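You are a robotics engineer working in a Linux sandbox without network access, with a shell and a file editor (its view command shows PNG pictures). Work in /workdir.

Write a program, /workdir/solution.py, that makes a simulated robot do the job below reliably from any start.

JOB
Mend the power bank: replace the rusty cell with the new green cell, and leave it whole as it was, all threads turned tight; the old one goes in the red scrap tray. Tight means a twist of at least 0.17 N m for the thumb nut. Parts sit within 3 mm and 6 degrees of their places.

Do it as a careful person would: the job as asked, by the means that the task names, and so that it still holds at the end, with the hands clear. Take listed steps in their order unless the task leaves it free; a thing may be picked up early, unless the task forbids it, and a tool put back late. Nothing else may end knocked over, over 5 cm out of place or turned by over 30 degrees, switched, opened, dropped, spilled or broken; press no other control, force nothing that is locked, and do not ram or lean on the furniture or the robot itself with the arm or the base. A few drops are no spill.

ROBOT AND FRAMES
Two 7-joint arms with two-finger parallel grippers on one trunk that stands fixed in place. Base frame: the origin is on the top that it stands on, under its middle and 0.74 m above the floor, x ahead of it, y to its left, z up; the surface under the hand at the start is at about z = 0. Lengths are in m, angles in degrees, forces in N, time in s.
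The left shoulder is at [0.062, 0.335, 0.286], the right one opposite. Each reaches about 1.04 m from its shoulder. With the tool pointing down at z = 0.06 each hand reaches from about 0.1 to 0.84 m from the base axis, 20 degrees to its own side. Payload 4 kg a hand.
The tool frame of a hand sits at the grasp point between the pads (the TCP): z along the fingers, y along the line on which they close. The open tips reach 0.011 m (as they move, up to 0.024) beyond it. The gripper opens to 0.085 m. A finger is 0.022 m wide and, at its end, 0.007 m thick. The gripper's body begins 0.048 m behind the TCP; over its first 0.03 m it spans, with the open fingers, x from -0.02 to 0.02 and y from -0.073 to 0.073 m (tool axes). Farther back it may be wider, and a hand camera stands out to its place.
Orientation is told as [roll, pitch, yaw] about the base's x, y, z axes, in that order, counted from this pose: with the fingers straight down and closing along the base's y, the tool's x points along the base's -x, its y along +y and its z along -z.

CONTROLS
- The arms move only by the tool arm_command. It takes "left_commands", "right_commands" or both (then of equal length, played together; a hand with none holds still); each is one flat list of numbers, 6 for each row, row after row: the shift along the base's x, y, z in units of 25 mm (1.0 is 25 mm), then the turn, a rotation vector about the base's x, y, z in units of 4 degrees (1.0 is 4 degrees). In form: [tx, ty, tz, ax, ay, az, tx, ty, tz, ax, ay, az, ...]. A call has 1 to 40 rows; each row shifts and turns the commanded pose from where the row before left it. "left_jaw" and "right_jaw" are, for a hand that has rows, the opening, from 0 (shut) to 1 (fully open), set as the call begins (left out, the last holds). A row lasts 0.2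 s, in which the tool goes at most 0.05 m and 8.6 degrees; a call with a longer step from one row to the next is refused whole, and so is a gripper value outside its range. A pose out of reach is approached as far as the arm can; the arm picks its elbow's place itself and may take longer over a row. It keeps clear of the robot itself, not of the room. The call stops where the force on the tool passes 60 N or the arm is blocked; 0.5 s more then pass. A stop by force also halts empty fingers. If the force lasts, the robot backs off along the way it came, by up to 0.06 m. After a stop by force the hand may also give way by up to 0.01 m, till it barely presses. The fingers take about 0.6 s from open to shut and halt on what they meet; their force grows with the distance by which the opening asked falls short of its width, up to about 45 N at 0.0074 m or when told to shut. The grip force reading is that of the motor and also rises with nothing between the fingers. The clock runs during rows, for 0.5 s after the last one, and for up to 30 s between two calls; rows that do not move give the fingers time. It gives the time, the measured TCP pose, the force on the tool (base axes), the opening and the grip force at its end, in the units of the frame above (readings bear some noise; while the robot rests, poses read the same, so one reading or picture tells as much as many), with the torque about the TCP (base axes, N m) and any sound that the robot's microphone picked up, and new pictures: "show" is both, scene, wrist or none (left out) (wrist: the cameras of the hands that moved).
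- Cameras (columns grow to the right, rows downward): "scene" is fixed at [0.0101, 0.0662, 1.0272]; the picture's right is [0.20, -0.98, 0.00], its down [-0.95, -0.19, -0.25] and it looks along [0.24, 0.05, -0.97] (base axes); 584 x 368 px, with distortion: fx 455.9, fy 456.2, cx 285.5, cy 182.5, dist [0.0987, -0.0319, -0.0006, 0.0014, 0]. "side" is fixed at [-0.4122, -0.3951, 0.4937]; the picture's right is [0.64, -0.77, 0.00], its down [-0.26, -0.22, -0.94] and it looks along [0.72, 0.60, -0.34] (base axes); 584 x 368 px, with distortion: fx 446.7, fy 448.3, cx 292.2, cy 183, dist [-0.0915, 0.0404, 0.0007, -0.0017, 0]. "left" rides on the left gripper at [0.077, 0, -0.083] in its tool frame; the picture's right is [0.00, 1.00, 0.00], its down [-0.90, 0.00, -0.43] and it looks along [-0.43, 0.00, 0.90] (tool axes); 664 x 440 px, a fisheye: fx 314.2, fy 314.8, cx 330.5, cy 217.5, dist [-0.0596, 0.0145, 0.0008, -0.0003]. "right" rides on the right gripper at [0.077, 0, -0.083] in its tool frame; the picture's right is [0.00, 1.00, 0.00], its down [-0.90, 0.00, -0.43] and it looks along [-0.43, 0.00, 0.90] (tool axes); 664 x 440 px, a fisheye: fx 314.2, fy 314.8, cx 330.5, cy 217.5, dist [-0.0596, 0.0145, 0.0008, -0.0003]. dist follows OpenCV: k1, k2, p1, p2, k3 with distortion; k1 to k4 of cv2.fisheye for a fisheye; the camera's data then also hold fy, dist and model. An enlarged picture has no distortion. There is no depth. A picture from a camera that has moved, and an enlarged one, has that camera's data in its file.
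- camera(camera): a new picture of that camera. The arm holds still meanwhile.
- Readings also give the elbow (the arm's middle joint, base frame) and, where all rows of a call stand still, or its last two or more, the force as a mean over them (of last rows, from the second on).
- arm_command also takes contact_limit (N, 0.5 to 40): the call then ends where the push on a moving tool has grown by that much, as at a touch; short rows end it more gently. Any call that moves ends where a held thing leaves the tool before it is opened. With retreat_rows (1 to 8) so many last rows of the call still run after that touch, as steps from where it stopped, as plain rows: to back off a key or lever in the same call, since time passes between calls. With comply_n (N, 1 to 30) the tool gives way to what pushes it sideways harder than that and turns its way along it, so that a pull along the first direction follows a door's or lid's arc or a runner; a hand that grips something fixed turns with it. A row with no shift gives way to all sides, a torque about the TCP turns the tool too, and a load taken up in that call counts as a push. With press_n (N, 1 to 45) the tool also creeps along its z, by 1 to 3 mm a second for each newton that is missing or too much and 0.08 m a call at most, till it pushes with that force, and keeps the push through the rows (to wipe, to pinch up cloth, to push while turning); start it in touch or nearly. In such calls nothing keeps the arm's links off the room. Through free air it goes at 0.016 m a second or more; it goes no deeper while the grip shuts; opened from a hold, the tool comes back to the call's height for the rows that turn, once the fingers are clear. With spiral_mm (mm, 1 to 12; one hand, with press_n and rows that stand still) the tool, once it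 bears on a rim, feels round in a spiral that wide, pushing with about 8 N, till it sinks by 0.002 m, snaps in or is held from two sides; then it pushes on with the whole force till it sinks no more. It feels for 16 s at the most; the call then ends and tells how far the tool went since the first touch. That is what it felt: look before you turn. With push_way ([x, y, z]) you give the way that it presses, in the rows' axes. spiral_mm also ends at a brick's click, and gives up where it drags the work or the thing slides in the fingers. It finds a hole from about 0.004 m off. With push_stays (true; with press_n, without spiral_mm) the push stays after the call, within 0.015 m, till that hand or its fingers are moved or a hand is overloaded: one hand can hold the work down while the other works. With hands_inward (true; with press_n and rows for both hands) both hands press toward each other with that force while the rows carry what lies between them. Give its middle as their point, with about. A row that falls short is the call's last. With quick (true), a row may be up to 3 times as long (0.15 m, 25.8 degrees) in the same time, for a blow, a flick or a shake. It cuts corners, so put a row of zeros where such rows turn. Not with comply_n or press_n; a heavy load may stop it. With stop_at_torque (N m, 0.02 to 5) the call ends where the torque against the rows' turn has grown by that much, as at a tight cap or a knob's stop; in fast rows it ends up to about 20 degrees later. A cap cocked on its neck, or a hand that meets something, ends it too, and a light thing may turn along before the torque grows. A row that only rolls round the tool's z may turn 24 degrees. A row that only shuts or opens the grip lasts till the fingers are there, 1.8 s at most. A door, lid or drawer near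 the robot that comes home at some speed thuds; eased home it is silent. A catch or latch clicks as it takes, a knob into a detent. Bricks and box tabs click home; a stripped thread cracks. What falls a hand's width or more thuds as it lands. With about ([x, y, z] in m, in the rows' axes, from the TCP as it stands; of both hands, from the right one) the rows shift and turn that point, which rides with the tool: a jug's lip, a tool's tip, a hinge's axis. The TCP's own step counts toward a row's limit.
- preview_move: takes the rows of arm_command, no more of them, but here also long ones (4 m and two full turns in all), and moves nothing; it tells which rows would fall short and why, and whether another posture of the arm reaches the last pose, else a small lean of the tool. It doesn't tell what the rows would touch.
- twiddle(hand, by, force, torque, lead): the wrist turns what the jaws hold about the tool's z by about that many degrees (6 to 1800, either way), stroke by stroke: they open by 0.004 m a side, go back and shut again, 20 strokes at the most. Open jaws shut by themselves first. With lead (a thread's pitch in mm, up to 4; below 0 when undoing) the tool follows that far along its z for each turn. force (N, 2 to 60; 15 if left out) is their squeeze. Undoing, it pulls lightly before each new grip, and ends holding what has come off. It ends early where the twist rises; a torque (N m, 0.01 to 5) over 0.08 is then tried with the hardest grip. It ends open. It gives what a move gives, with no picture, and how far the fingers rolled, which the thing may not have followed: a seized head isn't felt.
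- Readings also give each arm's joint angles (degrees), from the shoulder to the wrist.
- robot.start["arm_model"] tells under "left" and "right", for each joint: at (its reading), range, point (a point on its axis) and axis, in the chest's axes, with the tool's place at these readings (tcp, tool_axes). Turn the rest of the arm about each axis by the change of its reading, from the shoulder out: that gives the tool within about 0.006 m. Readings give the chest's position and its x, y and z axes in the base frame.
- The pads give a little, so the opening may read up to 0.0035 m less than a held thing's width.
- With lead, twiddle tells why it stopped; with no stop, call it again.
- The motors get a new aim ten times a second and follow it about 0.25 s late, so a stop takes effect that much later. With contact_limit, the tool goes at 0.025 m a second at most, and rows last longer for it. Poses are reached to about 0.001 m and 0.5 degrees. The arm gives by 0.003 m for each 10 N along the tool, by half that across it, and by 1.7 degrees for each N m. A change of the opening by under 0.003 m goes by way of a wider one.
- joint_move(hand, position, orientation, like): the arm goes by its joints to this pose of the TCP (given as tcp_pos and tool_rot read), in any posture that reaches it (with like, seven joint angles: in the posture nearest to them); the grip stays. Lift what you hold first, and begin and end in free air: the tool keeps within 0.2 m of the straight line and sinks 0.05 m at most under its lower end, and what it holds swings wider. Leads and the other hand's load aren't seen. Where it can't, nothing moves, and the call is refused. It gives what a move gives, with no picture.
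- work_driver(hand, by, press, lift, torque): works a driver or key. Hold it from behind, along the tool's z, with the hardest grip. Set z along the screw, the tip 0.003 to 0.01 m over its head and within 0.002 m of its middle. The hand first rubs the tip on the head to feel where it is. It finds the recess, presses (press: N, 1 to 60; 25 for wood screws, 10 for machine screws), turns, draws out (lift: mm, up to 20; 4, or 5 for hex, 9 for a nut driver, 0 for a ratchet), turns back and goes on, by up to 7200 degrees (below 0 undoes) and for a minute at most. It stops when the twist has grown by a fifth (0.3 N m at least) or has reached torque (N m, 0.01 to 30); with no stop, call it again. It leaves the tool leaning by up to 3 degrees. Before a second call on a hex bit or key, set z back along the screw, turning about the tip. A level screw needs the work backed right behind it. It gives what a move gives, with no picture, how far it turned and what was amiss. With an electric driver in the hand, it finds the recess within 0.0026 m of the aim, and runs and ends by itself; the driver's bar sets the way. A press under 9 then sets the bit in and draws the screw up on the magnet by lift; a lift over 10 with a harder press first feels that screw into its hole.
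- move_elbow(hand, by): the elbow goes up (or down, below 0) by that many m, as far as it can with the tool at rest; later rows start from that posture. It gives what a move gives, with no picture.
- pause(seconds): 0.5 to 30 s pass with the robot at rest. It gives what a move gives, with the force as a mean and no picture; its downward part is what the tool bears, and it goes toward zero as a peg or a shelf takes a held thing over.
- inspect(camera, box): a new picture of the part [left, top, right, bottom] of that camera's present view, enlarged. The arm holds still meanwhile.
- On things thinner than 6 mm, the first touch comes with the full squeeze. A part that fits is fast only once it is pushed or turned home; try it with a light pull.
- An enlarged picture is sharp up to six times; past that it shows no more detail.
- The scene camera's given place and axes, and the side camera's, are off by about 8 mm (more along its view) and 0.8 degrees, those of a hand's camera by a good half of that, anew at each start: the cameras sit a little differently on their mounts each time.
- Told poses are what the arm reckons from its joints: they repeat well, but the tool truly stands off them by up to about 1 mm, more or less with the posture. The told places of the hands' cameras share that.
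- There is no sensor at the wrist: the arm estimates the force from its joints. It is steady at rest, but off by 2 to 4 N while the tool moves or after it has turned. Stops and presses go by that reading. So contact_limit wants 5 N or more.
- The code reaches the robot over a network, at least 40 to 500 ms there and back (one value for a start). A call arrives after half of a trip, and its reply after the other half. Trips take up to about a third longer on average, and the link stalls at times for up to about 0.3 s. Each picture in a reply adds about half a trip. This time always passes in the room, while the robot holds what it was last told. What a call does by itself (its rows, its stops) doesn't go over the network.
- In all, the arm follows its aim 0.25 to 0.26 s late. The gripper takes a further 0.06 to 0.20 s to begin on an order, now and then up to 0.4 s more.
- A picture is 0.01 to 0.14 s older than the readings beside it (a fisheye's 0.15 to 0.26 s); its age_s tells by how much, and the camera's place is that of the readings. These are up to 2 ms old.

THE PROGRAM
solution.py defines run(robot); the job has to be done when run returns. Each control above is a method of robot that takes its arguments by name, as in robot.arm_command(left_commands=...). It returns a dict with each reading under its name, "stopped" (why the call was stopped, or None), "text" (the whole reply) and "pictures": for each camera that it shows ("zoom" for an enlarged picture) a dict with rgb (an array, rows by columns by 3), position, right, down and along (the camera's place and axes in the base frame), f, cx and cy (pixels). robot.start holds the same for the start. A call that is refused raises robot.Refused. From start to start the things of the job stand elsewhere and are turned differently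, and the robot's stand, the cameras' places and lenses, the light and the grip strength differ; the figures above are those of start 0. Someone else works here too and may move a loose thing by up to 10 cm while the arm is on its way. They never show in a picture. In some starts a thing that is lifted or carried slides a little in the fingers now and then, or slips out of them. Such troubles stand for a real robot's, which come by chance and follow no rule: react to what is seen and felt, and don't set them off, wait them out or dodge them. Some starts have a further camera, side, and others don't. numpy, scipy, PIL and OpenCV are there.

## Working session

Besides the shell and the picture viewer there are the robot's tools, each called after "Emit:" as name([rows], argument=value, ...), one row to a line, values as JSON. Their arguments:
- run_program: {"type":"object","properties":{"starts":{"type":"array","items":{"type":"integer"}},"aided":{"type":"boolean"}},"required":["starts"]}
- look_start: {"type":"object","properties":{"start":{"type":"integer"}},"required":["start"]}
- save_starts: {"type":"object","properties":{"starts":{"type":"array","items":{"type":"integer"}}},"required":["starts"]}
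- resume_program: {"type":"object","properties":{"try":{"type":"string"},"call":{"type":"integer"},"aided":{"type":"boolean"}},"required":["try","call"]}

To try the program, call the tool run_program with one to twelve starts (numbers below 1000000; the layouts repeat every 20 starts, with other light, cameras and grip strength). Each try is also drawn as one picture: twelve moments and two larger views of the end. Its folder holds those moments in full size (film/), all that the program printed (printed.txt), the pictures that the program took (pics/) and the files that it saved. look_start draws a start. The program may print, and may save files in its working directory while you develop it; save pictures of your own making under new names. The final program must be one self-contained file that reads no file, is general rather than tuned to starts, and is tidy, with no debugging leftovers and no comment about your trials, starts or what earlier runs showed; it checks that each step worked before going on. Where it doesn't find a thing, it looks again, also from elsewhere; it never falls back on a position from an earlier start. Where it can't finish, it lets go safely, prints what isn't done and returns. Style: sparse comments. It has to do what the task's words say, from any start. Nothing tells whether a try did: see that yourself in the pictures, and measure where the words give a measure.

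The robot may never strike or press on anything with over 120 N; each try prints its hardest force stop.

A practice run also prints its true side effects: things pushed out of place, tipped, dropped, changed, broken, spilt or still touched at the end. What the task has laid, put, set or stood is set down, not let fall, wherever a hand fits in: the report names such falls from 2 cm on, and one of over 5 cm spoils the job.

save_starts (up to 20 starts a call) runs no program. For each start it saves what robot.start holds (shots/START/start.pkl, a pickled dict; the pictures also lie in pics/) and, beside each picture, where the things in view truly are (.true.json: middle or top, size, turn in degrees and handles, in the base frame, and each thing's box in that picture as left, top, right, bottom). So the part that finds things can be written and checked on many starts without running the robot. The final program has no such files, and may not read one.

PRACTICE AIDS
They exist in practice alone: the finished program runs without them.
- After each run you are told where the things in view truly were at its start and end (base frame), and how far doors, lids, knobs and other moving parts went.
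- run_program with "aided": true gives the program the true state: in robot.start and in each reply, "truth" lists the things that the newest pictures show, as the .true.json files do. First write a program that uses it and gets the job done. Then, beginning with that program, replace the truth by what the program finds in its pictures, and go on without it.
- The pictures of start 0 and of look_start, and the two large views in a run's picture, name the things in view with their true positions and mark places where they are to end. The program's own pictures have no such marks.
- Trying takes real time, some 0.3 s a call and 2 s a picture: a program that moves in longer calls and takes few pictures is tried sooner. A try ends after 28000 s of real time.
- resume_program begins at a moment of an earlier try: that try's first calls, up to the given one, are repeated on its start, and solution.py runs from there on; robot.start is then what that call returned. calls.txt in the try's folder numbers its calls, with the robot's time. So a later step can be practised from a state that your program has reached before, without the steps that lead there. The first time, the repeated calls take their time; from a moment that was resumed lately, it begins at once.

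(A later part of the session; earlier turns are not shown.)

View /workdir/runs/039_start156/film.png

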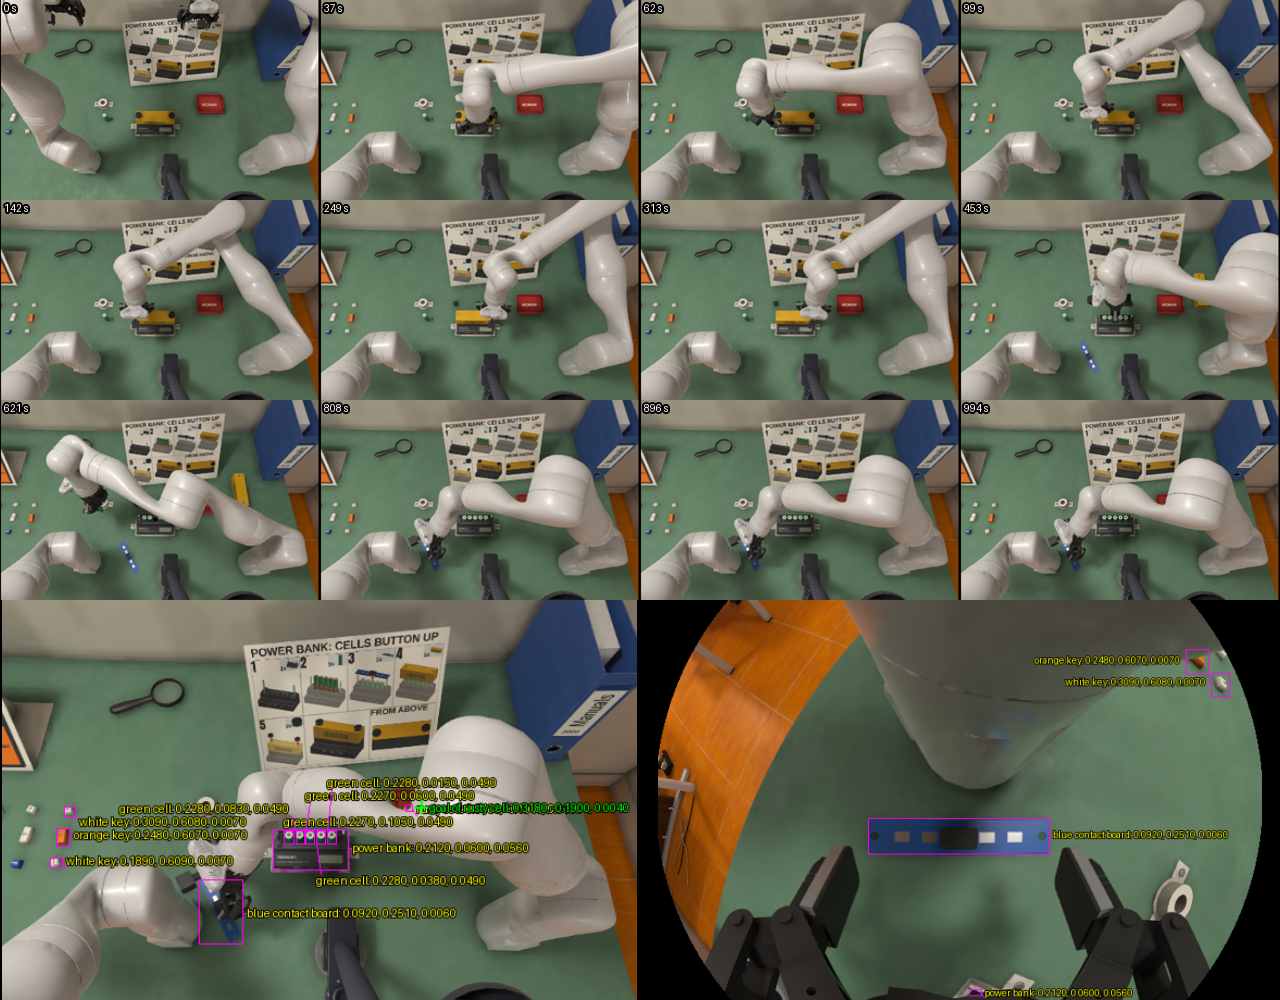

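```bash
cd /workdir && wc -l src/* && cat src/3_hand.py
```

```text
  301 src/1_vision.py
  186 src/2_things.py
  284 src/3_hand.py
  531 src/4_work.py
  315 src/5_job.py
 1617 total


# ---------------------------------------------------------------- the hands

DOWN = np.diag([1., -1., -1.])
SAFE_HEIGHT = .39
REST = np.zeros(6)

# Balls (x, y, z, radius) that cover knuckles, wrist and cameras, in the tool frame.
BODY_BALLS = np.array([(0, .046, -.06, .025), (0, -.046, -.06, .025),
                       (0, 0, -.09, .04), (0, 0, -.14, .045), (0, 0, -.2, .05), (0, 0, -.26, .05),
                       (.075, 0, -.095, .032), (.06, .028, -.152, .022), (.06, -.028, -.152, .022)])


def downward(position, turn):
    """A tool pose with the fingers down and the camera on the side that turn points to."""
    return pose(position, spin('z', turn) @ DOWN)


def backed(tool, distance):
    return tool @ pose((0, 0, -distance))


def lean_of(tool):
    return 180 - tilt(tool)


def turn_of(tool):
    return bearing(tool[:3, 1]) + 90


def lean_vector(tool):
    """The tool's lean as a rotation vector in its own frame."""
    return difference(inv(downward(tool[:3, 3], turn_of(tool))) @ tool, pose())[3:]


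def tips_above(tool, floor, opening=0.):
    """The pose raised as far as keeps the fingertips over that height."""
    tips = box((-.011, .011), (-.012, .012), [.0237 - 21 * opening ** 3])
    return shifted(tool, z=max(floor - apply(tool, tips)[:, 2].min(), 0))


def steps_along(poses):
    return [difference(after, before) for before, after in zip(poses, poses[1:])]


def finger_balls(opening):
    half = opening / 2
    finger = np.array([(0, half + .003, .013, .011), (0, half + .006, -.006, .014), (0, half + .014, -.028, .018)])
    return np.vstack([finger, finger * (1, -1, 1, 1)])


class Hand:
    def __init__(self, robot, side):
        self.robot, self.side = robot, side
        self.reading = robot.start
        model = robot.start['arm_model'][side]
        self.shoulder = np.add(model['point'][1], robot.start['chest position'])
        self.outside = np.sign(self.shoulder[1])
        self.upper_arm, self.forearm, self.length = norm(np.diff([*model['point'][1::2], model['tcp']], axis=0), axis=1)
        self.sense = -np.sign(np.dot(model['axis'][6], model['tool_axes'][2]))
        self.eye = Eye()
        self.parked = False
        self.held_width = None
        self.mishaps = []

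    def call(self, control, **arguments):
        self.reading = getattr(self.robot, control)(**arguments)
        if self.held_width and not self.holding:
            raise Trouble('the load slipped out of the fingers')
        return self.reading['stopped']

    def read(self, name):
        return self.reading[f'{self.side}_{name}']

    @property
    def tool(self):
        axes = Rotation.from_euler('xyz', self.read('tool_rot'), degrees=True).as_matrix()
        return pose(self.read('tcp_pos'), axes @ spin('z', 180) @ DOWN)

    @property
    def opening(self):
        return self.read('grip_width')

    @property
    def holding(self):
        return self.held_width and self.opening > self.held_width - .006

    def wrist(self, tool):
        return tool[:3, 3] - self.length * tool[:3, 2] - self.shoulder

    def forearm_axes(self, tool):
        """The forearm's axes at that pose with the elbow up: along it, to its left, and over it."""
        wrist = self.wrist(tool)
        cosine = (self.forearm ** 2 + wrist @ wrist - self.upper_arm ** 2) / (2 * self.forearm * norm(wrist))
        dip = np.degrees(np.arccos(np.clip(cosine, -1, 1)) - np.arcsin(wrist[2] / norm(wrist)))
        return spin('z', bearing(wrist)) @ spin('y', min(dip, 80))

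    def twist(self, tool):
        """About the angle that the last joint takes at that pose."""
        return bearing(self.forearm_axes(tool)[:, 0] @ tool[:3, :3])

    def skew(self, tool):
        """The part of the twist that is due to the tool's lean."""
        return wrap(self.twist(tool) - turn_of(tool) + bearing(tool[:3, 3] - self.shoulder))

    @property
    def winding(self):
        """The present twist, counted on past a half turn."""
        joint = self.sense * self.read('joint angles')[6]
        return joint + wrap(self.twist(self.tool) - joint)

    def reaches(self, tool):
        """Whether the arm gets to that pose with its wrist neither flipped nor bent too far."""
        wrist = self.wrist(tool)
        ahead, aside, over = tool[:3, 2] @ self.forearm_axes(tool)
        return .262 < norm(wrist) < .715 and norm(wrist[:2]) > .17 and ahead > -.34 and over < abs(aside) / 4

    def raised(self, tool, height):
        """The pose at that height at least, moved to or from the shoulder as far as the arm's reach asks."""
        tool = shifted(tool, z=max(height - tool[2, 3], 0))
        outward = spin('z', bearing(self.wrist(tool)))[:, 0]
        options = (shifted(tool, *outward * step * .005) for step in sorted(range(-50, 51), key=abs))
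        return next(filter(self.reaches, options), tool)

    def way_up(self, tool, height):
        """The turning points of the way to that height: straight up as far as the arm reaches, then aslant."""
        top = self.raised(tool, height)
        if apart(top, tool) < .015:
            return [top]
        rises = (shifted(tool, z=rise) for rise in np.arange(height - tool[2, 3], 0, -.01))
        return [next(filter(self.reaches, rises), tool), top]

    def mishaps_near(self, tool):
        turns = [norm(difference(tool, bad)[3:]) for bad in self.mishaps if apart(tool, bad) < .08]
        return sum(np.exp(-(turn / 15) ** 2) for turn in turns)

    def gets_to(self, tool):
        """Whether the arm can come down to that pose without meeting the rest of the robot."""
        hover = backed(tool, .07)
        way = self.route(self.raised(hover, .15), .05, self.raised(self.tool, .15))
        return 'fall short' not in self.robot.preview_move(**self.commands(steps_along(
            [self.tool, *way[::2], hover, tool])))['text']

    def look(self):
        picture = self.robot.camera(camera=self.side)['pictures'][self.side]
        return View(picture, self.eye, self.tool, self.opening)

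    def zoom(self, view, point, radius):
        half = max(radius * view.focal[0] / norm(point - view.camera[:3, 3]), 56)
        centre = np.clip(view.project(point), half, np.array(view.clear.shape[::-1]) - half)
        window = [int(value) for value in (*(centre - half), *(centre + half))]
        picture = self.robot.inspect(camera=self.side, box=window)['pictures']['zoom']
        return View(picture, self.eye, self.tool, self.opening)

    def commands(self, steps):
        return {f'{self.side}_commands': (np.array(steps) / [.025, .025, .025, 4, 4, 4]).ravel().tolist()}

    def send(self, steps, **options):
        """Play steps (shift in m, turn in degrees); gives why the arm stopped, if it did."""
        for first in range(0, len(steps), 40):
            if self.call('arm_command', **self.commands(steps[first:first + 40]), **options):
                break
        return self.reading['stopped']

    def jaws(self, opening):
        self.held_width = None
        self.send([REST] * 2, **{f'{self.side}_jaw': min(opening / .085, 1.)})

    def route(self, goal, pace, start=None):
        """Poses on the way to the goal; far ways bend round the shoulder, and wide turns are made upright."""
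        start = self.tool if start is None else start
        near, far = [end[:3, 3] - self.shoulder for end in (start, goal)]
        sweep = wrap(bearing(far) - bearing(near))
        turn = wrap(turn_of(goal) - turn_of(start))
        winding = self.winding + turn - sweep + self.skew(goal) - self.skew(self.tool)
        if abs(winding) > max(185, abs(self.winding) + 15):
            turn -= 360 * np.sign(winding)
        shift = spin('z', -sweep) @ far - near
        length = norm(shift) + abs(np.radians(sweep)) * max(norm(near[:2]), norm(far[:2]))
        stages = [np.r_[share, lean_vector(end)] for share, end in enumerate((start, goal))]
        if abs(turn - sweep) > 30 and max(lean_of(start), lean_of(goal)) > 20:
            stages[1:1] = [stage * (1, 0, 0, 0) for stage in stages]
        stops = stages[:1]
        for stage in stages[1:]:
            share, *lean = stage - stops[-1]
            count = int(np.ceil(max(share * length / pace, (share * abs(turn) + norm(lean)) / 8, 1)))
            stops += list(np.linspace(stops[-1], stage, count + 1)[1:])
        heading = turn_of(start)
        return [downward(self.shoulder + spin('z', sweep * share) @ (near + shift * share), heading + turn * share)
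                @ nudged(pose(), [0, 0, 0, *lean]) for share, *lean in stops]

    def steps_to(self, goal, pace):
        return steps_along(self.route(goal, pace)) + [REST] * 2

    def swing(self, steps):
        """Play steps that change the tool's lean a few at a time, so that the elbow does not sink with it."""
        for first in range(0, len(steps), 3):
            if stopped := self.send(steps[first:first + 3]):
                return stopped
            self.call('move_elbow', hand=self.side, by=.3)

    def error(self, goal):
        miss = difference(goal, self.tool)
        return norm(miss[:3]) + norm(miss[3:]) / 1000

    def move(self, goal, pace=.04, within=.004):
        """Move through free air; an arm that cannot get there comes back."""
        start = self.tool
        for attempt in range(3):
            if attempt == 2:
                self.call('move_elbow', hand=self.side, by=.3)
            steps = self.steps_to(goal, pace)
            leaning = max(lean_of(start), lean_of(goal)) > 20 and norm(difference(goal, self.tool)[3:]) > 15
            if stopped := self.swing(steps) if leaning else self.send(steps):
                self.mishaps.append(goal)
                raise Trouble(f'the {self.side} arm stopped: {stopped}')
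            if self.error(goal) < within:
                return
            if norm(self.read('contact_force')) > 9:
                self.send([-step for step in steps[::-1]])
                break
        else:
            self.send(self.steps_to(start, pace))
        self.mishaps.append(goal)
        raise Shortfall(f'the {self.side} arm fell short')

    def align(self, goal):
        """Come to the goal finely; always from above, so that the joints' play lies one way."""
        self.move(goal, .02)
        hop = np.array([0, 0, .004, 0, 0, 0])
        for _ in range(3):
            miss = difference(goal, self.tool)
            if norm(miss[:2]) < .0004 and norm(miss[3:]) < .4:
                return
            self.send([hop + miss * .7, REST, -hop, REST])

    def touch(self, goal, force, pace=.005):
        """Move until the goal is reached or the tool meets something; gives why it stopped."""
        return self.send(self.steps_to(goal, pace), contact_limit=force)

    def lift(self, height, pace=.04):
        if height > self.tool[2, 3] + .002:
            for goal in self.way_up(self.tool, height):
                self.move(goal, pace, .008)

    def roll(self, degrees):
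        """Turn about the fingers' axis, anticlockwise as seen from above."""
        count = int(np.ceil(abs(degrees) / 20))
        if stopped := self.send([np.r_[0, 0, 0, -self.tool[:3, 2] * degrees / count]] * count):
            raise Trouble(f'the {self.side} wrist stopped: {stopped}')

    def unwind(self):
        """Undo a flip or a full turn of the wrist."""
        if self.read('joint angles')[5] < -10:
            with suppress(Shortfall):
                self.lift(SAFE_HEIGHT)
            heading = bearing(self.tool[:3, 3] - self.shoulder)
            self.call('joint_move', hand=self.side, position=self.tucked(heading)[:3, 3].tolist(),
                      orientation=[0, 0, wrap(heading + 180)], like=[-self.outside * heading, 0, 0, 90, 0, 90, 0])
        elif abs(self.winding) > 200:
            self.lift(BANK_TOP + .035, .015)
            self.roll(-self.winding)

    def tucked(self, heading):
        return downward(self.shoulder + spin('z', heading) @ (.21, 0, .44 - self.shoulder[2]), heading)

    def tuck(self, heading):
        """Swing high and close round the shoulder to that heading."""
        self.unwind()
        with suppress(Shortfall):
            self.lift(SAFE_HEIGHT)
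        for angle in bearing(self.tool[:3, 3] - self.shoulder), heading:
            self.move(self.tucked(angle), within=.03)

    def park(self):
        if not self.parked:
            self.tuck(100 * self.outside)
            self.parked = True

    def wake(self):
        if self.parked:
            self.tuck(-30 * self.outside)
            self.parked = False
```

```bash
cd /workdir && cat src/4_work.py
```

```text
# ---------------------------------------------------------------- seeing and getting about

TRUNK = [box((-.1, .082), (-.025, .025), (0, .12)), box((-.046, .046), (-.046, .046), (0, .07)),
         box((-.04, .02), (-.02, .02), (0, .44))]
SURVEY = [(.33, .18), (.36, 0), (.27, -.16)]
LOWEST_TRAVEL = .105


class Scout:
    """Looks for things, and moves a hand clear of them."""

    def __init__(self, robot):
        self.hands = [Hand(robot, 'right'), Hand(robot, 'left')]
        self.hand = None
        self.room = Room()
        self.bank = None
        self.surveys = 0
        self.hood, self.board = Thing('hood', HOOD), Thing('contact board', BOARD)
        self.nuts = [Thing('first thumb nut', NUT), Thing('second thumb nut', NUT)]
        self.cell, self.rusty, self.tray = Thing('new cell', CELL), Thing('rusty cell', RUSTY), Thing('tray', TRAY)
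        self.things = [self.hood, self.board, *self.nuts, self.cell, self.rusty, self.tray]
        self.load = self.hold = None

    def on_bank(self, frame):
        along, across, up = (inv(self.bank) @ frame)[:3, 3]
        return abs(along) < .085 and abs(across) < .045 and up > .04

    def space(self, *but):
        solids = TRUNK + [lathe((.068, 0), (.068, .36)) + hand.shoulder * (1, 1, 0) for hand in self.hands]
        if self.bank is not None:
            solids.append(apply(self.bank, box((-.08, .08), (-.022, .022), (0, BANK_TOP))))
        return self.room.space(solids + [thing.corners for thing in self.things
                                         if thing.pose is not None and thing not in (self.load, *but)])

    def clearances(self, space, tool, opening):
        """The room round the hand's body, its fingers and its load, in that order."""
        balls = np.vstack([BODY_BALLS, finger_balls(opening)])
        if self.load:
            corners = apply(self.hold, self.load.kind.solid)
            points = np.vstack([corners[::max(len(corners) // 12, 1)], self.hold[:3, 3]])
            points = np.vstack([points, (points + points[::-1]) / 2, (points + np.roll(points, 4, 0)) / 2])
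            balls = np.vstack([balls, np.c_[points, np.zeros(len(points))]])
        points = apply(tool, balls[:, :3])
        return np.minimum(space(points), np.where(balls[:, 3], np.inf, points[:, 2])) - balls[:, 3]

    def travel(self, goal):
        """Go to the goal, as low as the things on the way allow."""
        hand, space, crowding = self.hand, self.space(), {}
        hand.unwind()
        for height in np.arange(LOWEST_TRAVEL, SAFE_HEIGHT + .01, .01):
            route = hand.route(hand.raised(goal, height), .015, hand.raised(hand.tool, height))
            room = np.array([self.clearances(space, tool, hand.opening) for tool in route])
            wanted = np.minimum(np.minimum(room[0], room[-1]) - .003, .01)
            wanted[len(BODY_BALLS):] = .01
            crowding[height] = np.maximum(wanted - room, 0).sum()
            if not crowding[height]:
                break
        height, pace = min(crowding, key=crowding.get), .025 if self.load else .04
        hand.lift(height, pace)
        way_down = hand.way_up(goal, height)[::-1]
        for point in way_down + [goal] * (not np.allclose(way_down[-1], goal)):
            hand.move(point, pace)

    def look(self):
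        view = self.hand.look()
        self.room.carve(view)
        return view

    def close_up(self, view, kind, centre):
        """The view, enlarged if the thing is a small one."""
        return self.hand.zoom(view, centre, 1.25 * kind.size) if kind.round else view

    def ease(self, space, tool):
        """How well a pose suits the hand for a picture; all that are free and in reach count the same."""
        room = self.clearances(space, tool, self.hand.opening)
        overlap = np.maximum(-room, 0).sum()
        return min(room.min(), .01) - 3 * overlap - .02 * self.hand.mishaps_near(tool) - (not self.hand.reaches(tool))

    def first_free(self, tools):
        space = self.space()
        return max(tools, key=lambda tool: min(self.ease(space, tool), 0))

    def look_from(self, tool):
        """Take a picture from that pose, or from the nearest one above it that is free and in reach."""
        space = self.space()
        options = [self.hand.raised(tool, height) for height in np.arange(LOWEST_TRAVEL - .03, SAFE_HEIGHT + .01, .02)]
        best = max(options, key=lambda option: self.ease(space, option) - norm(difference(option, tool)[:3]) / 4)
        with suppress(Shortfall):
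            self.travel(best)
        return self.look()

    def look_down_on(self, spot, height, twists):
        """A picture from right over a spot, with the first of the wrist's twists that is free and in reach."""
        tools = [downward((*spot[:2], height), bearing(spot - self.hand.shoulder) + twist) @ pose((-.077, 0, 0))
                 for twist in twists]
        return self.look_from(self.first_free(tools))

    def look_round(self, spot, height, radius):
        """Pictures of a spot from several sides."""
        outward = bearing(spot - self.hand.shoulder)
        stations = {twist: spot + spin('z', outward + twist) @ (radius, 0, 0) for twist in (-110, 0, 110)}
        return [self.look_down_on(over, height, (twist, twist / 2, 100, -100)) for twist, over in stations.items()]

    def survey(self):
        """Pictures of the whole work area, each time from other places."""
        self.hand.lift(min(SAFE_HEIGHT, self.hand.tool[2, 3] + .1))
        aside = spin('z', 137 * self.surveys) @ (.06 * (self.surveys > 0), 0, 0)
        self.surveys += 1
        return [self.look_from(downward(aside + (x, y * self.hand.outside, SAFE_HEIGHT), 0)) for x, y in SURVEY]

    def use(self, hand):
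        """Work with this hand from now on; the other one gets out of the way."""
        if hand is not self.hand:
            for other in self.hands:
                if other is not hand:
                    other.park()
            hand.wake()
            self.hand = hand
        if self.bank is not None and not hand.eye.calibrated:
            self.calibrate(self.survey(), self.hood.pose[2, 3])

    def calibrate(self, views, height):
        """Find the hood at that height, and from pictures all round it how the camera sits on the hand."""
        hand, hood = self.hand, self.hood

        def adjust(views, reach):
            mount, start = hand.eye.mount, hood.pose
            step, quality = fit(
                views, HOOD.marks,
                lambda step: [view.camera @ inv(view.told @ nudged(mount, step[:6])) @ nudged(start, step[6:])
                              for view in views], (.007, .007, .008, .6, .6, .6, .015, .015, 0, 0, 0, 6), reach)
            hand.eye.mount, hood.pose = nudged(mount, step[:6]), nudged(start, step[6:])
            return quality

        if hood.pose is None or tilt(hood.pose) < 5:
            found = [item for view in views for item in sightings(view, HOOD, UPRIGHT, height)]
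            if not found:
                raise Trouble('the hood is not to be seen')
            hood.pose = facing_as(max(found, key=lambda item: item[0])[1], hood)
        hand.jaws(.085)
        adjust(views, .02)
        close = []
        for twist, rise in (-110, .17), (-100, .07), (-45, .09), (0, .07), (10, .17), (50, .09), (105, .07), (110, .17):
            turn = bearing(hood.pose[:3, 3] - hand.shoulder) + twist
            along = .06 * np.cos(np.radians(turn - bearing(hood.pose[:, 0])))
            close.append(self.look_down_on(apply(hood.pose, (along, 0, 0)), hood.top + rise, [twist]))
            adjust(views + close, .025)
        if np.median(adjust(close, .004)) < .55:
            hand.eye.mount = pose()
            raise Trouble('the pictures of the hood do not agree')
        hand.eye.calibrated = True
        return views + close

    def measure(self, thing, views, frame, reach):
        """Fit the thing near that pose; gives its pose, whether it rests squarely, and the fit's quality."""
        kind = thing.kind
        turn = 0 if kind.round and abs(frame[2, 2]) > .9 else 6
        square, fair = refine(views, kind.marks, frame, (reach, reach, .0007, 0, 0, turn), reach)
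        if fair.mean() < .7:
            askew, better = refine(views, kind.marks, frame, (reach, reach, .006, 7, 7, turn), reach)
            if better.mean() > fair.mean() + .2:
                return askew, False, better
        return square, True, fair

    def resting_places(self, thing):
        """The thing's axes, and the height of what it lies on, for each way in which it may have come to rest."""
        kind, levels = thing.kind, [0]
        if thing.pose is not None and apart(thing.pose, self.bank) < .15 and kind in (HOOD, BOARD, NUT):
            top = CASE_TOP if kind is HOOD else HOOD_TOP if self.on_bank(self.hood.pose) else CELL_TOP
            levels += [top] if kind is NUT else [top, top + .013, top + .026]
        return product([UPRIGHT] if kind in (BOARD, TRAY) else [UPRIGHT, LYING], levels)

    def candidates(self, thing, views):
        """Yield what looks like the thing in the pictures."""
        lookalikes = [other.pose[:3, 3] for other in self.things if thing.kind.round and other is not thing
                      and other.pose is not None and other.kind not in (HOOD, TRAY)]
        for view, (axes, level) in product(views, self.resting_places(thing)):
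            for likeness, frame in sightings(view, thing.kind, axes, level + resting_height(thing.kind, axes)):
                if level and not self.on_bank(frame):
                    continue
                frame, square, quality = self.measure(thing, views, frame, .01)
                quality = np.sort(quality)[-2:].mean()
                if quality > .5 and all(norm(frame[:3, 3] - other) > .012 for other in lookalikes):
                    far = 0 if thing.pose is None else apart(frame, thing.pose)
                    yield Find(likeness + 2 * quality - 2 * far, quality, frame, square and not level)

    def search(self, thing, views=()):
        """Find a thing that is not where it was thought to be."""
        def nearby():
            return [] if thing.pose is None else self.look_round(thing.pose[:3, 3], .2, .06)

        found = []
        for take_pictures in (lambda: views), nearby, self.survey:
            found += self.candidates(thing, take_pictures())
            if found and max(found).quality > .7:
                break
        if not found:
            raise Trouble(f'the {thing.name} is not to be seen')
        thing.settled = max(found).square
        self.note(thing, facing_as(max(found).pose, thing))
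        if thing.kind.spots and (thing.kind is not CELL or tilt(thing.pose) > 45):
            ways = [thing.pose @ pose(axes=spin('x', roll)) for roll in range(0, 360, 180 if thing.kind.round else 90)]
            thing.pose = max(ways, key=lambda way: self.shows_spots(thing, way))

    def shows_spots(self, thing, frame):
        """How plainly the thing's spots are seen where that pose has them; zero where they would face the table."""
        kind, centre = thing.kind, frame[:3, 3]
        outward = np.sign(kind.spots[0][2]) * frame[:3, 2]
        if outward[2] < -.5:
            return 0
        side, period = (frame[:3, 1], 180) if outward[2] > .9 else (outward, 360)
        turn = bearing(side) - bearing(centre - self.hand.shoulder)
        twists = sorted(range(-120, 121, 30), key=lambda twist: abs(wrap(twist - turn, period)) + abs(twist) / 10)
        view = self.look_down_on(centre + .1 * outward, thing.top + .08, twists)
        frame, *_ = self.measure(thing, [self.close_up(view, kind, centre)], frame, .003)
        faces = [frame @ pose(spot) for spot in kind.spots]
        contrasts = [self.hand.zoom(view, face[:3, 3], .01).contrast(face) for face in faces]
        return max((contrast - .35 for contrast in contrasts if contrast is not None), default=.01)

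    def note(self, thing, frame):
        thing.pose = frame
        if thing.bottom < .01:
            self.room.cap(thing.corners, .015, 0)

    def close_views(self, tool, top, aside):
        """Two pictures over a thing of that height, the last from right behind the tool pose."""
        hover = backed(tool, max(top + .06, LOWEST_TRAVEL) - tool[2, 3])
        first = self.first_free([hover @ pose(spin('z', turn) @ (-aside, 0, 0)) for turn in (0, 45, -45, 90, -90)])
        return [self.look_from(first), self.look_from(hover)]

    def lies_otherwise(self, thing, views):
        """Whether the pictures plainly show the thing near by, but shifted or turned over."""
        found = [find for find in self.candidates(thing, views) if apart(find.pose, thing.pose) < .06]
        if not found or max(found).quality < .7:
            return False
        return apart(max(found).pose, thing.pose) > .01 or abs(max(found).pose[:3, 2] @ thing.pose[:3, 2]) < .5

    def confirm(self, thing, views):
        """Measure the thing's pose; gives whether it was about where it was thought to be."""
        expected = thing.pose
        frame, square, quality = self.measure(thing, views, expected, .006)
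        doubtful = thing.kind is NUT and quality.mean() < .75 and self.lies_otherwise(thing, views)
        if doubtful or quality.min() < .3 or quality.mean() < .45:
            self.search(thing, views)
            return False
        thing.settled &= square
        self.note(thing, frame)
        return apart(frame, expected) < .01

    def check_neighbours(self, thing):
        """A thing that has moved may have knocked those that lie near it."""
        for other in *self.nuts, self.cell:
            if other is not thing and other.bottom < .01 and apart(other.pose, thing.pose) < thing.kind.size + .06:
                views = self.look_round(other.pose[:3, 3], .17, .04)
                if self.lies_otherwise(other, views):
                    self.search(other, views)

    def locate(self, thing, tool):
        """Measure the thing from over the tool's pose on it; gives whether that grip still suits."""
        expected = thing.pose
        if self.confirm(thing, self.close_views(tool, thing.top, .055 if thing.kind.round else .025)):
            return True
        change = difference(thing.pose, expected)
        return norm(change[:3]) < .003 and norm(change[3:]) < 6


# ---------------------------------------------------------------- taking and putting

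def needs_new_grip(thing, grip):
    """All but a cell must be held in line to be fitted."""
    return thing.kind in (NUT, HOOD, BOARD) and (lean_of(grip) > 4 or not thing.kind.round and abs(grip[1, 1]) < .9)


def hood_grip(lean, turn):
    """A leaning hand takes the hood by the end that it comes from."""
    return backed(pose((np.sign(lean) * .058, 0, 0), spin('y', lean) @ spin('z', turn) @ DOWN), HOOD.rise)


def board_grip(lean, turn):
    aim = pose((0, 0, BOARD.pivot), spin('z', turn) @ spin('y', lean) @ DOWN)
    return tips_above(backed(aim, BOARD.rise - BOARD.pivot), .0023)


def end_grips(thing):
    """Grips on the two ends of a round thing that lies on its side."""
    centre, heading = thing.pose[:3, 3], spin('z', bearing(thing.pose[:3, 2]))
    for roll, turn in product(range(-30, 31, 15), (90, -90)):
        leaning = heading @ spin('x', roll)
        frame, aim = pose(centre, leaning @ LYING), pose(centre, leaning @ spin('z', turn) @ DOWN)
        yield frame, inv(frame) @ tips_above(backed(aim, .013), thing.bottom + .002, thing.kind.span[2])


def half_way_rests(kind):
    """Ways to rest between two quarter turns, each with the grip that sets the thing straight from there."""
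    if kind is HOOD:
        return [(spin('y', -90 * end), hood_grip(45 * end, 90 - 90 * end)) for end in (1, -1)]
    return [(LYING, pose((0, 0, kind.pivot), spin('y', -60)) @ pose((0, 0, .02), DOWN))] if kind.round else []


class Carrier(Scout):
    """Takes things up and sets them down."""

    def awkwardness(self, hand, space, tool, opening):
        over_table = apply(tool, BODY_BALLS[:, :3])[:, 2] - BODY_BALLS[:, 3]
        if over_table.min() < .008 or not (hand.reaches(tool) and hand.reaches(backed(tool, .07))):
            return np.inf
        body, fingers, _ = np.split(self.clearances(space, tool, opening), np.cumsum([len(BODY_BALLS), 6]))
        crowding = 1e4 * np.sum(np.maximum(.025 - np.r_[body, fingers], 0) ** 2) + 2000 * np.maximum(-body, 0).sum()
        stretch = 50 * max(abs(norm(hand.wrist(tool)) - .48) - .18, 0)
        leaning = (lean_of(tool) / 14) ** 2 + 4 * (lean_of(tool) > 8)
        twisting = (hand.twist(tool) / 110) ** 2 + max(abs(hand.twist(tool)) - 125, 0) / 2
        return crowding + stretch + leaning + twisting + 30 * hand.mishaps_near(tool)

    def changeover(self, hand):
        return 0 if hand is self.hand else 8 if hand.eye.calibrated else 60

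    def round_grips(self, thing):
        kind, axis = thing.kind, thing.pose[:3, 2]
        toppled = 8 < tilt(thing.pose) < 172
        hemmed_in = kind is not NUT and self.on_bank(thing.pose)
        turns = bearing(axis if toppled else self.bank[:, 0]) + np.arange(0, 360, 180 if toppled or hemmed_in else 15)
        pivots = {kind.pivot, -kind.pivot} if tilt(thing.pose) > 45 else [kind.pivot]
        for turn, pivot, lean in product(turns, pivots, (0, -15, 15, -30, 30, -45, 45)):
            heading = spin('z', turn)
            slope = np.degrees(np.arctan2(axis @ heading[:, 0], axis[2]))
            frame = pose(thing.pose[:3, 3], heading @ spin('y', slope))
            aim = pose(apply(frame, (0, 0, pivot)), heading @ spin('y', lean) @ DOWN)
            grip = inv(frame) @ tips_above(backed(aim, kind.rise - kind.pivot), thing.bottom + .002)
            yield frame, tips_above(grip, .002 - resting_height(kind)) if abs(slope) < 120 else grip

    def grips(self, thing):
        """Ways to grip the thing: its own frame, and the tool's pose in that frame."""
        if thing.kind is HOOD:
            return [(thing.pose, pose(axes=spin('x', roll)) @ hood_grip(lean, turn))
                    for roll, lean, turn in product(range(0, 360, 90), range(-75, 76, 15), (0, 180))]
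        if thing.kind is BOARD:
            return [(thing.pose, board_grip(*way)) for way in product(range(-30, 31, 15), range(0, 360, 90))]
        return [*self.round_grips(thing), *(end_grips(thing) if abs(tilt(thing.pose) - 90) < 12 else ())]

    def best_grip(self, thing, goals):
        """The hand, the thing's frame and the tool's pose on it that suit both taking and putting it."""
        kind, space, cleared = thing.kind, self.space(thing), self.space(thing, self.tray)
        options = [(self.awkwardness(hand, space, frame @ grip, kind.opening(grip)) + self.changeover(hand)
                    + thing.detour * needs_new_grip(thing, grip), hand, frame, grip)
                   for frame, grip in self.grips(thing) for hand in self.hands]
        lowest, best = np.inf, None
        for cost, hand, frame, grip in sorted(options, key=lambda option: option[0]):
            for extra, goal in goals:
                if cost + extra < lowest:
                    total = cost + extra + self.awkwardness(hand, cleared, goal @ grip, kind.opening(grip))
                    if total < lowest:
                        lowest, best = total, (hand, frame, grip)
        return best

    def choose_grip(self, thing, goals):
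        """Change to the hand that is best for the thing; gives the tool's pose on it."""
        for _ in range(8):
            if not (best := self.best_grip(thing, goals)):
                raise Trouble(f'the {thing.name} or its place is out of reach')
            hand, thing.pose, grip = best
            self.use(hand)
            if hand.gets_to(thing.pose @ grip):
                break
            hand.mishaps.append(thing.pose @ grip)
        return grip

    def open_to(self, opening):
        self.hand.lift(LOWEST_TRAVEL)
        self.hand.jaws(opening)

    def close_on(self, thing, tool):
        def feel_to(goal, pace):
            if hand.touch(goal, 9, pace) and hand.tool[2, 3] > goal[2, 3] + .003:
                hand.mishaps.append(tool)
                hand.move(backed(hand.tool, .03), .012, .008)
                raise Trouble(f'the hand met something over the {thing.name}')

        hand = self.hand
        hover = backed(tool, thing.top + .036 - tool[2, 3])
        if norm(np.cross(hand.tool[:3, 3] - tool[:3, 3], tool[:3, 2])) > .015:
            self.travel(backed(hover, .03))
        if self.clearances(self.space(thing), hover, hand.opening)[:len(BODY_BALLS)].min() < .015:
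            feel_to(backed(hover, .004), .01)
        hand.align(hover)
        feel_to(tool, .005)
        hand.jaws(0)
        if abs(hand.opening - thing.kind.width(inv(thing.pose) @ tool) + .001) > .004:
            raise Trouble(f'the fingers missed the {thing.name}')

    def take_hold(self, thing, hold):
        self.load, self.hold, self.hand.held_width = thing, hold, self.hand.opening
        self.hold[1, 3] = 0

    def take(self, thing, goals):
        """Grip the thing in a way that suits one of the goals; gives whether it was where it was thought to be."""
        grip = self.choose_grip(thing, goals)
        self.open_to(thing.kind.opening(grip))
        if not self.locate(thing, thing.pose @ grip):
            self.check_neighbours(thing)
            return False
        self.close_on(thing, thing.pose @ grip)
        self.take_hold(thing, inv(self.hand.tool) @ thing.pose)
        return True

    def fetch(self, thing, goals):
        """Take the thing for one of the goals; one that lies awry is first set straight, by quarter turns."""
        for _ in range(8):
            straight = thing is self.rusty or thing.settled and tilt(thing.pose) < 45
            ready = straight and self.best_grip(thing, goals)
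            if self.take(thing, goals if ready else self.waiting_places(thing)):
                if ready and not needs_new_grip(thing, self.hold):
                    return
                self.set_aside()
                thing.detour += 20
        raise Trouble(f'the {thing.name} does not stay put')

    @property
    def carried(self):
        return self.hand.tool @ self.hold

    def raise_load(self):
        """Lift the load straight off what it rests on."""
        hand = self.hand
        height = BANK_TOP + .012 if self.on_bank(self.carried) else .03
        rise = height - apply(self.carried, self.load.kind.solid)[:, 2].min()
        if rise > .002 and (stopped := hand.touch(shifted(hand.tool, z=rise), 20)):
            raise Trouble(f'the {self.load.name} does not come away: {stopped}')

    def check_hold(self):
        """See how the load sits in the fingers; gives the picture, with the load blanked out."""
        kind, view = self.load.kind, self.look()
        close = self.close_up(view, kind, self.carried[:3, 3])
        marks = HELD_MARKS.get(kind, kind.marks)
        spread = np.array((.002, .0005, .003, 0, 4, 0) if kind.round else (.003, .001, .003, .7, 4, 1))
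        (step, still), (slide, slid) = [
            fit([close], marks, lambda step: [view.tool @ nudged(self.hold, step)], spread * share, .008 * share)
            for share in (.15, 1)]
        if slid > max(still + .08, .38):
            self.hold = nudged(self.hold, slide)
        elif still > .3:
            self.hold = nudged(self.hold, step)
        view.cover(kind.solid * 1.15, self.carried)
        return view

    def bring(self, goal, clearance):
        """Carry the load to that height over its goal; gives a picture from there."""
        self.raise_load()
        self.travel(shifted(goal, z=clearance) @ inv(self.hold))
        return self.check_hold()

    def gap(self, goal):
        return self.carried[2, 3] - goal[2, 3]

    def let_go(self, goal):
        hand, thing = self.hand, self.load
        hand.jaws(hand.opening + GAPE)
        self.load, thing.settled = None, True
        self.note(thing, goal)
        hand.move(backed(hand.tool, max(thing.top + .04 - hand.tool[2, 3], .03)), .012)

    def choose_goal(self, goals):
        space, hand = self.space(self.tray), self.hand
        tools = [goal @ inv(self.hold) for _, goal in goals]
        for _ in range(5):
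            costs = [extra + self.awkwardness(hand, space, tool, hand.opening + GAPE)
                     + abs(wrap(turn_of(tool) - turn_of(hand.tool))) / 180 for (extra, _), tool in zip(goals, tools)]
            if min(costs) == np.inf:
                raise Trouble(f'the place for the {self.load.name} is out of reach')
            tool = tools[np.argmin(costs)]
            if lean_of(tool) < 20 or hand.gets_to(tool):
                break
            hand.mishaps.append(tool)
        return tool @ self.hold

    def lower(self, goal):
        """Set the load down at the goal that it hangs over."""
        hand, slack = self.hand, .006 + self.load.kind.size / 10
        hand.move(shifted(goal, z=self.gap(goal)) @ inv(self.hold), .012)
        if not hand.touch(shifted(goal, z=-.008) @ inv(self.hold), 6, .004) or not -.007 < self.gap(goal) < slack:
            self.room.fill(apply(goal, self.load.kind.solid), .07)
            raise Trouble(f'the {self.load.name} did not come to rest')
        self.let_go(goal)

    def set_aside(self):
        goal = self.choose_goal(self.waiting_places(self.load))
        self.bring(goal, .04)
        self.lower(goal)

    def waiting_places(self, thing):
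        """Poses on bare table near the bank for a thing to wait at, with a cost each."""
        kind, space = thing.kind, self.space(thing)
        grid = np.stack(np.meshgrid(np.arange(.08, .6, .02), np.arange(-.45, .46, .02), [0]), -1).reshape(-1, 3)
        off_range = [abs(norm((grid - hand.shoulder)[:, :2], axis=1) - .47) for hand in self.hands]
        remote = 5 * norm(grid - self.bank[:3, 3], axis=1) + 10 * np.maximum(np.array(off_range) - .15, 0).sum(axis=0)
        remote += 8 * (space(np.linspace(self.bank[:3, 3], grid, 16) + (0, 0, .17)).min(axis=0) < .04)
        remote += 30 * (off_range[self.hands.index(self.hand)] > .21)
        length, width, _ = kind.solid.max(0)
        footprint = box(np.linspace(-length, length, 9), np.linspace(-width, width, 3), [0])
        turns = [0] if kind.round else range(0, 180, 30)
        room = np.array([space(grid[:, None] + footprint @ spin('z', turn).T).min(axis=1) for turn in turns])
        cost = remote + 3000 * np.maximum(.06 - room, 0) ** 2
        best = {index for off in off_range
                for index in sorted(zip(*np.nonzero((room > .02) & (off < .2))), key=cost.__getitem__)[:24]}
        if not best:
            raise Trouble(f'there is no room for the {thing.name}')
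        places = [(cost[i, j], pose(grid[j] + (0, 0, resting_height(kind)), spin('z', turns[i] + more)))
                  for i, j in sorted(best) for more in range(0, 360, 30 if kind.round else 180)]
        if tilt(thing.pose) > 45:
            for j, turn, (axes, grip) in product({j for _, j in best}, range(0, 360, 30), half_way_rests(kind)):
                frame = pose(grid[j] + (0, 0, resting_height(kind, axes)), spin('z', turn) @ axes)
                sequel = self.awkwardness(self.hand, space, frame @ grip, kind.opening(grip))
                places.append((cost[:, j].min() + thing.detour + sequel, frame))
        return places

    def recover(self):
        """After trouble: set down what is still held, get the hand clear, and see how the load came to lie."""
        hand, thing = self.hand, self.load
        if thing and hand.holding:
            self.set_aside()
        elif hand:
            if thing:
                spot = (*self.carried[:2, 3], resting_height(thing.kind))
                thing.pose, self.load = pose(spot, spin('z', bearing(self.carried[:, 0]))), None
            hand.jaws(min(max(hand.opening + GAPE, .036), .085))
            hand.lift(max(hand.tool[2, 3], BANK_TOP + .04), .015)
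        if thing:
            hand.jaws(.085)
            self.search(thing)
            self.check_neighbours(thing)
```

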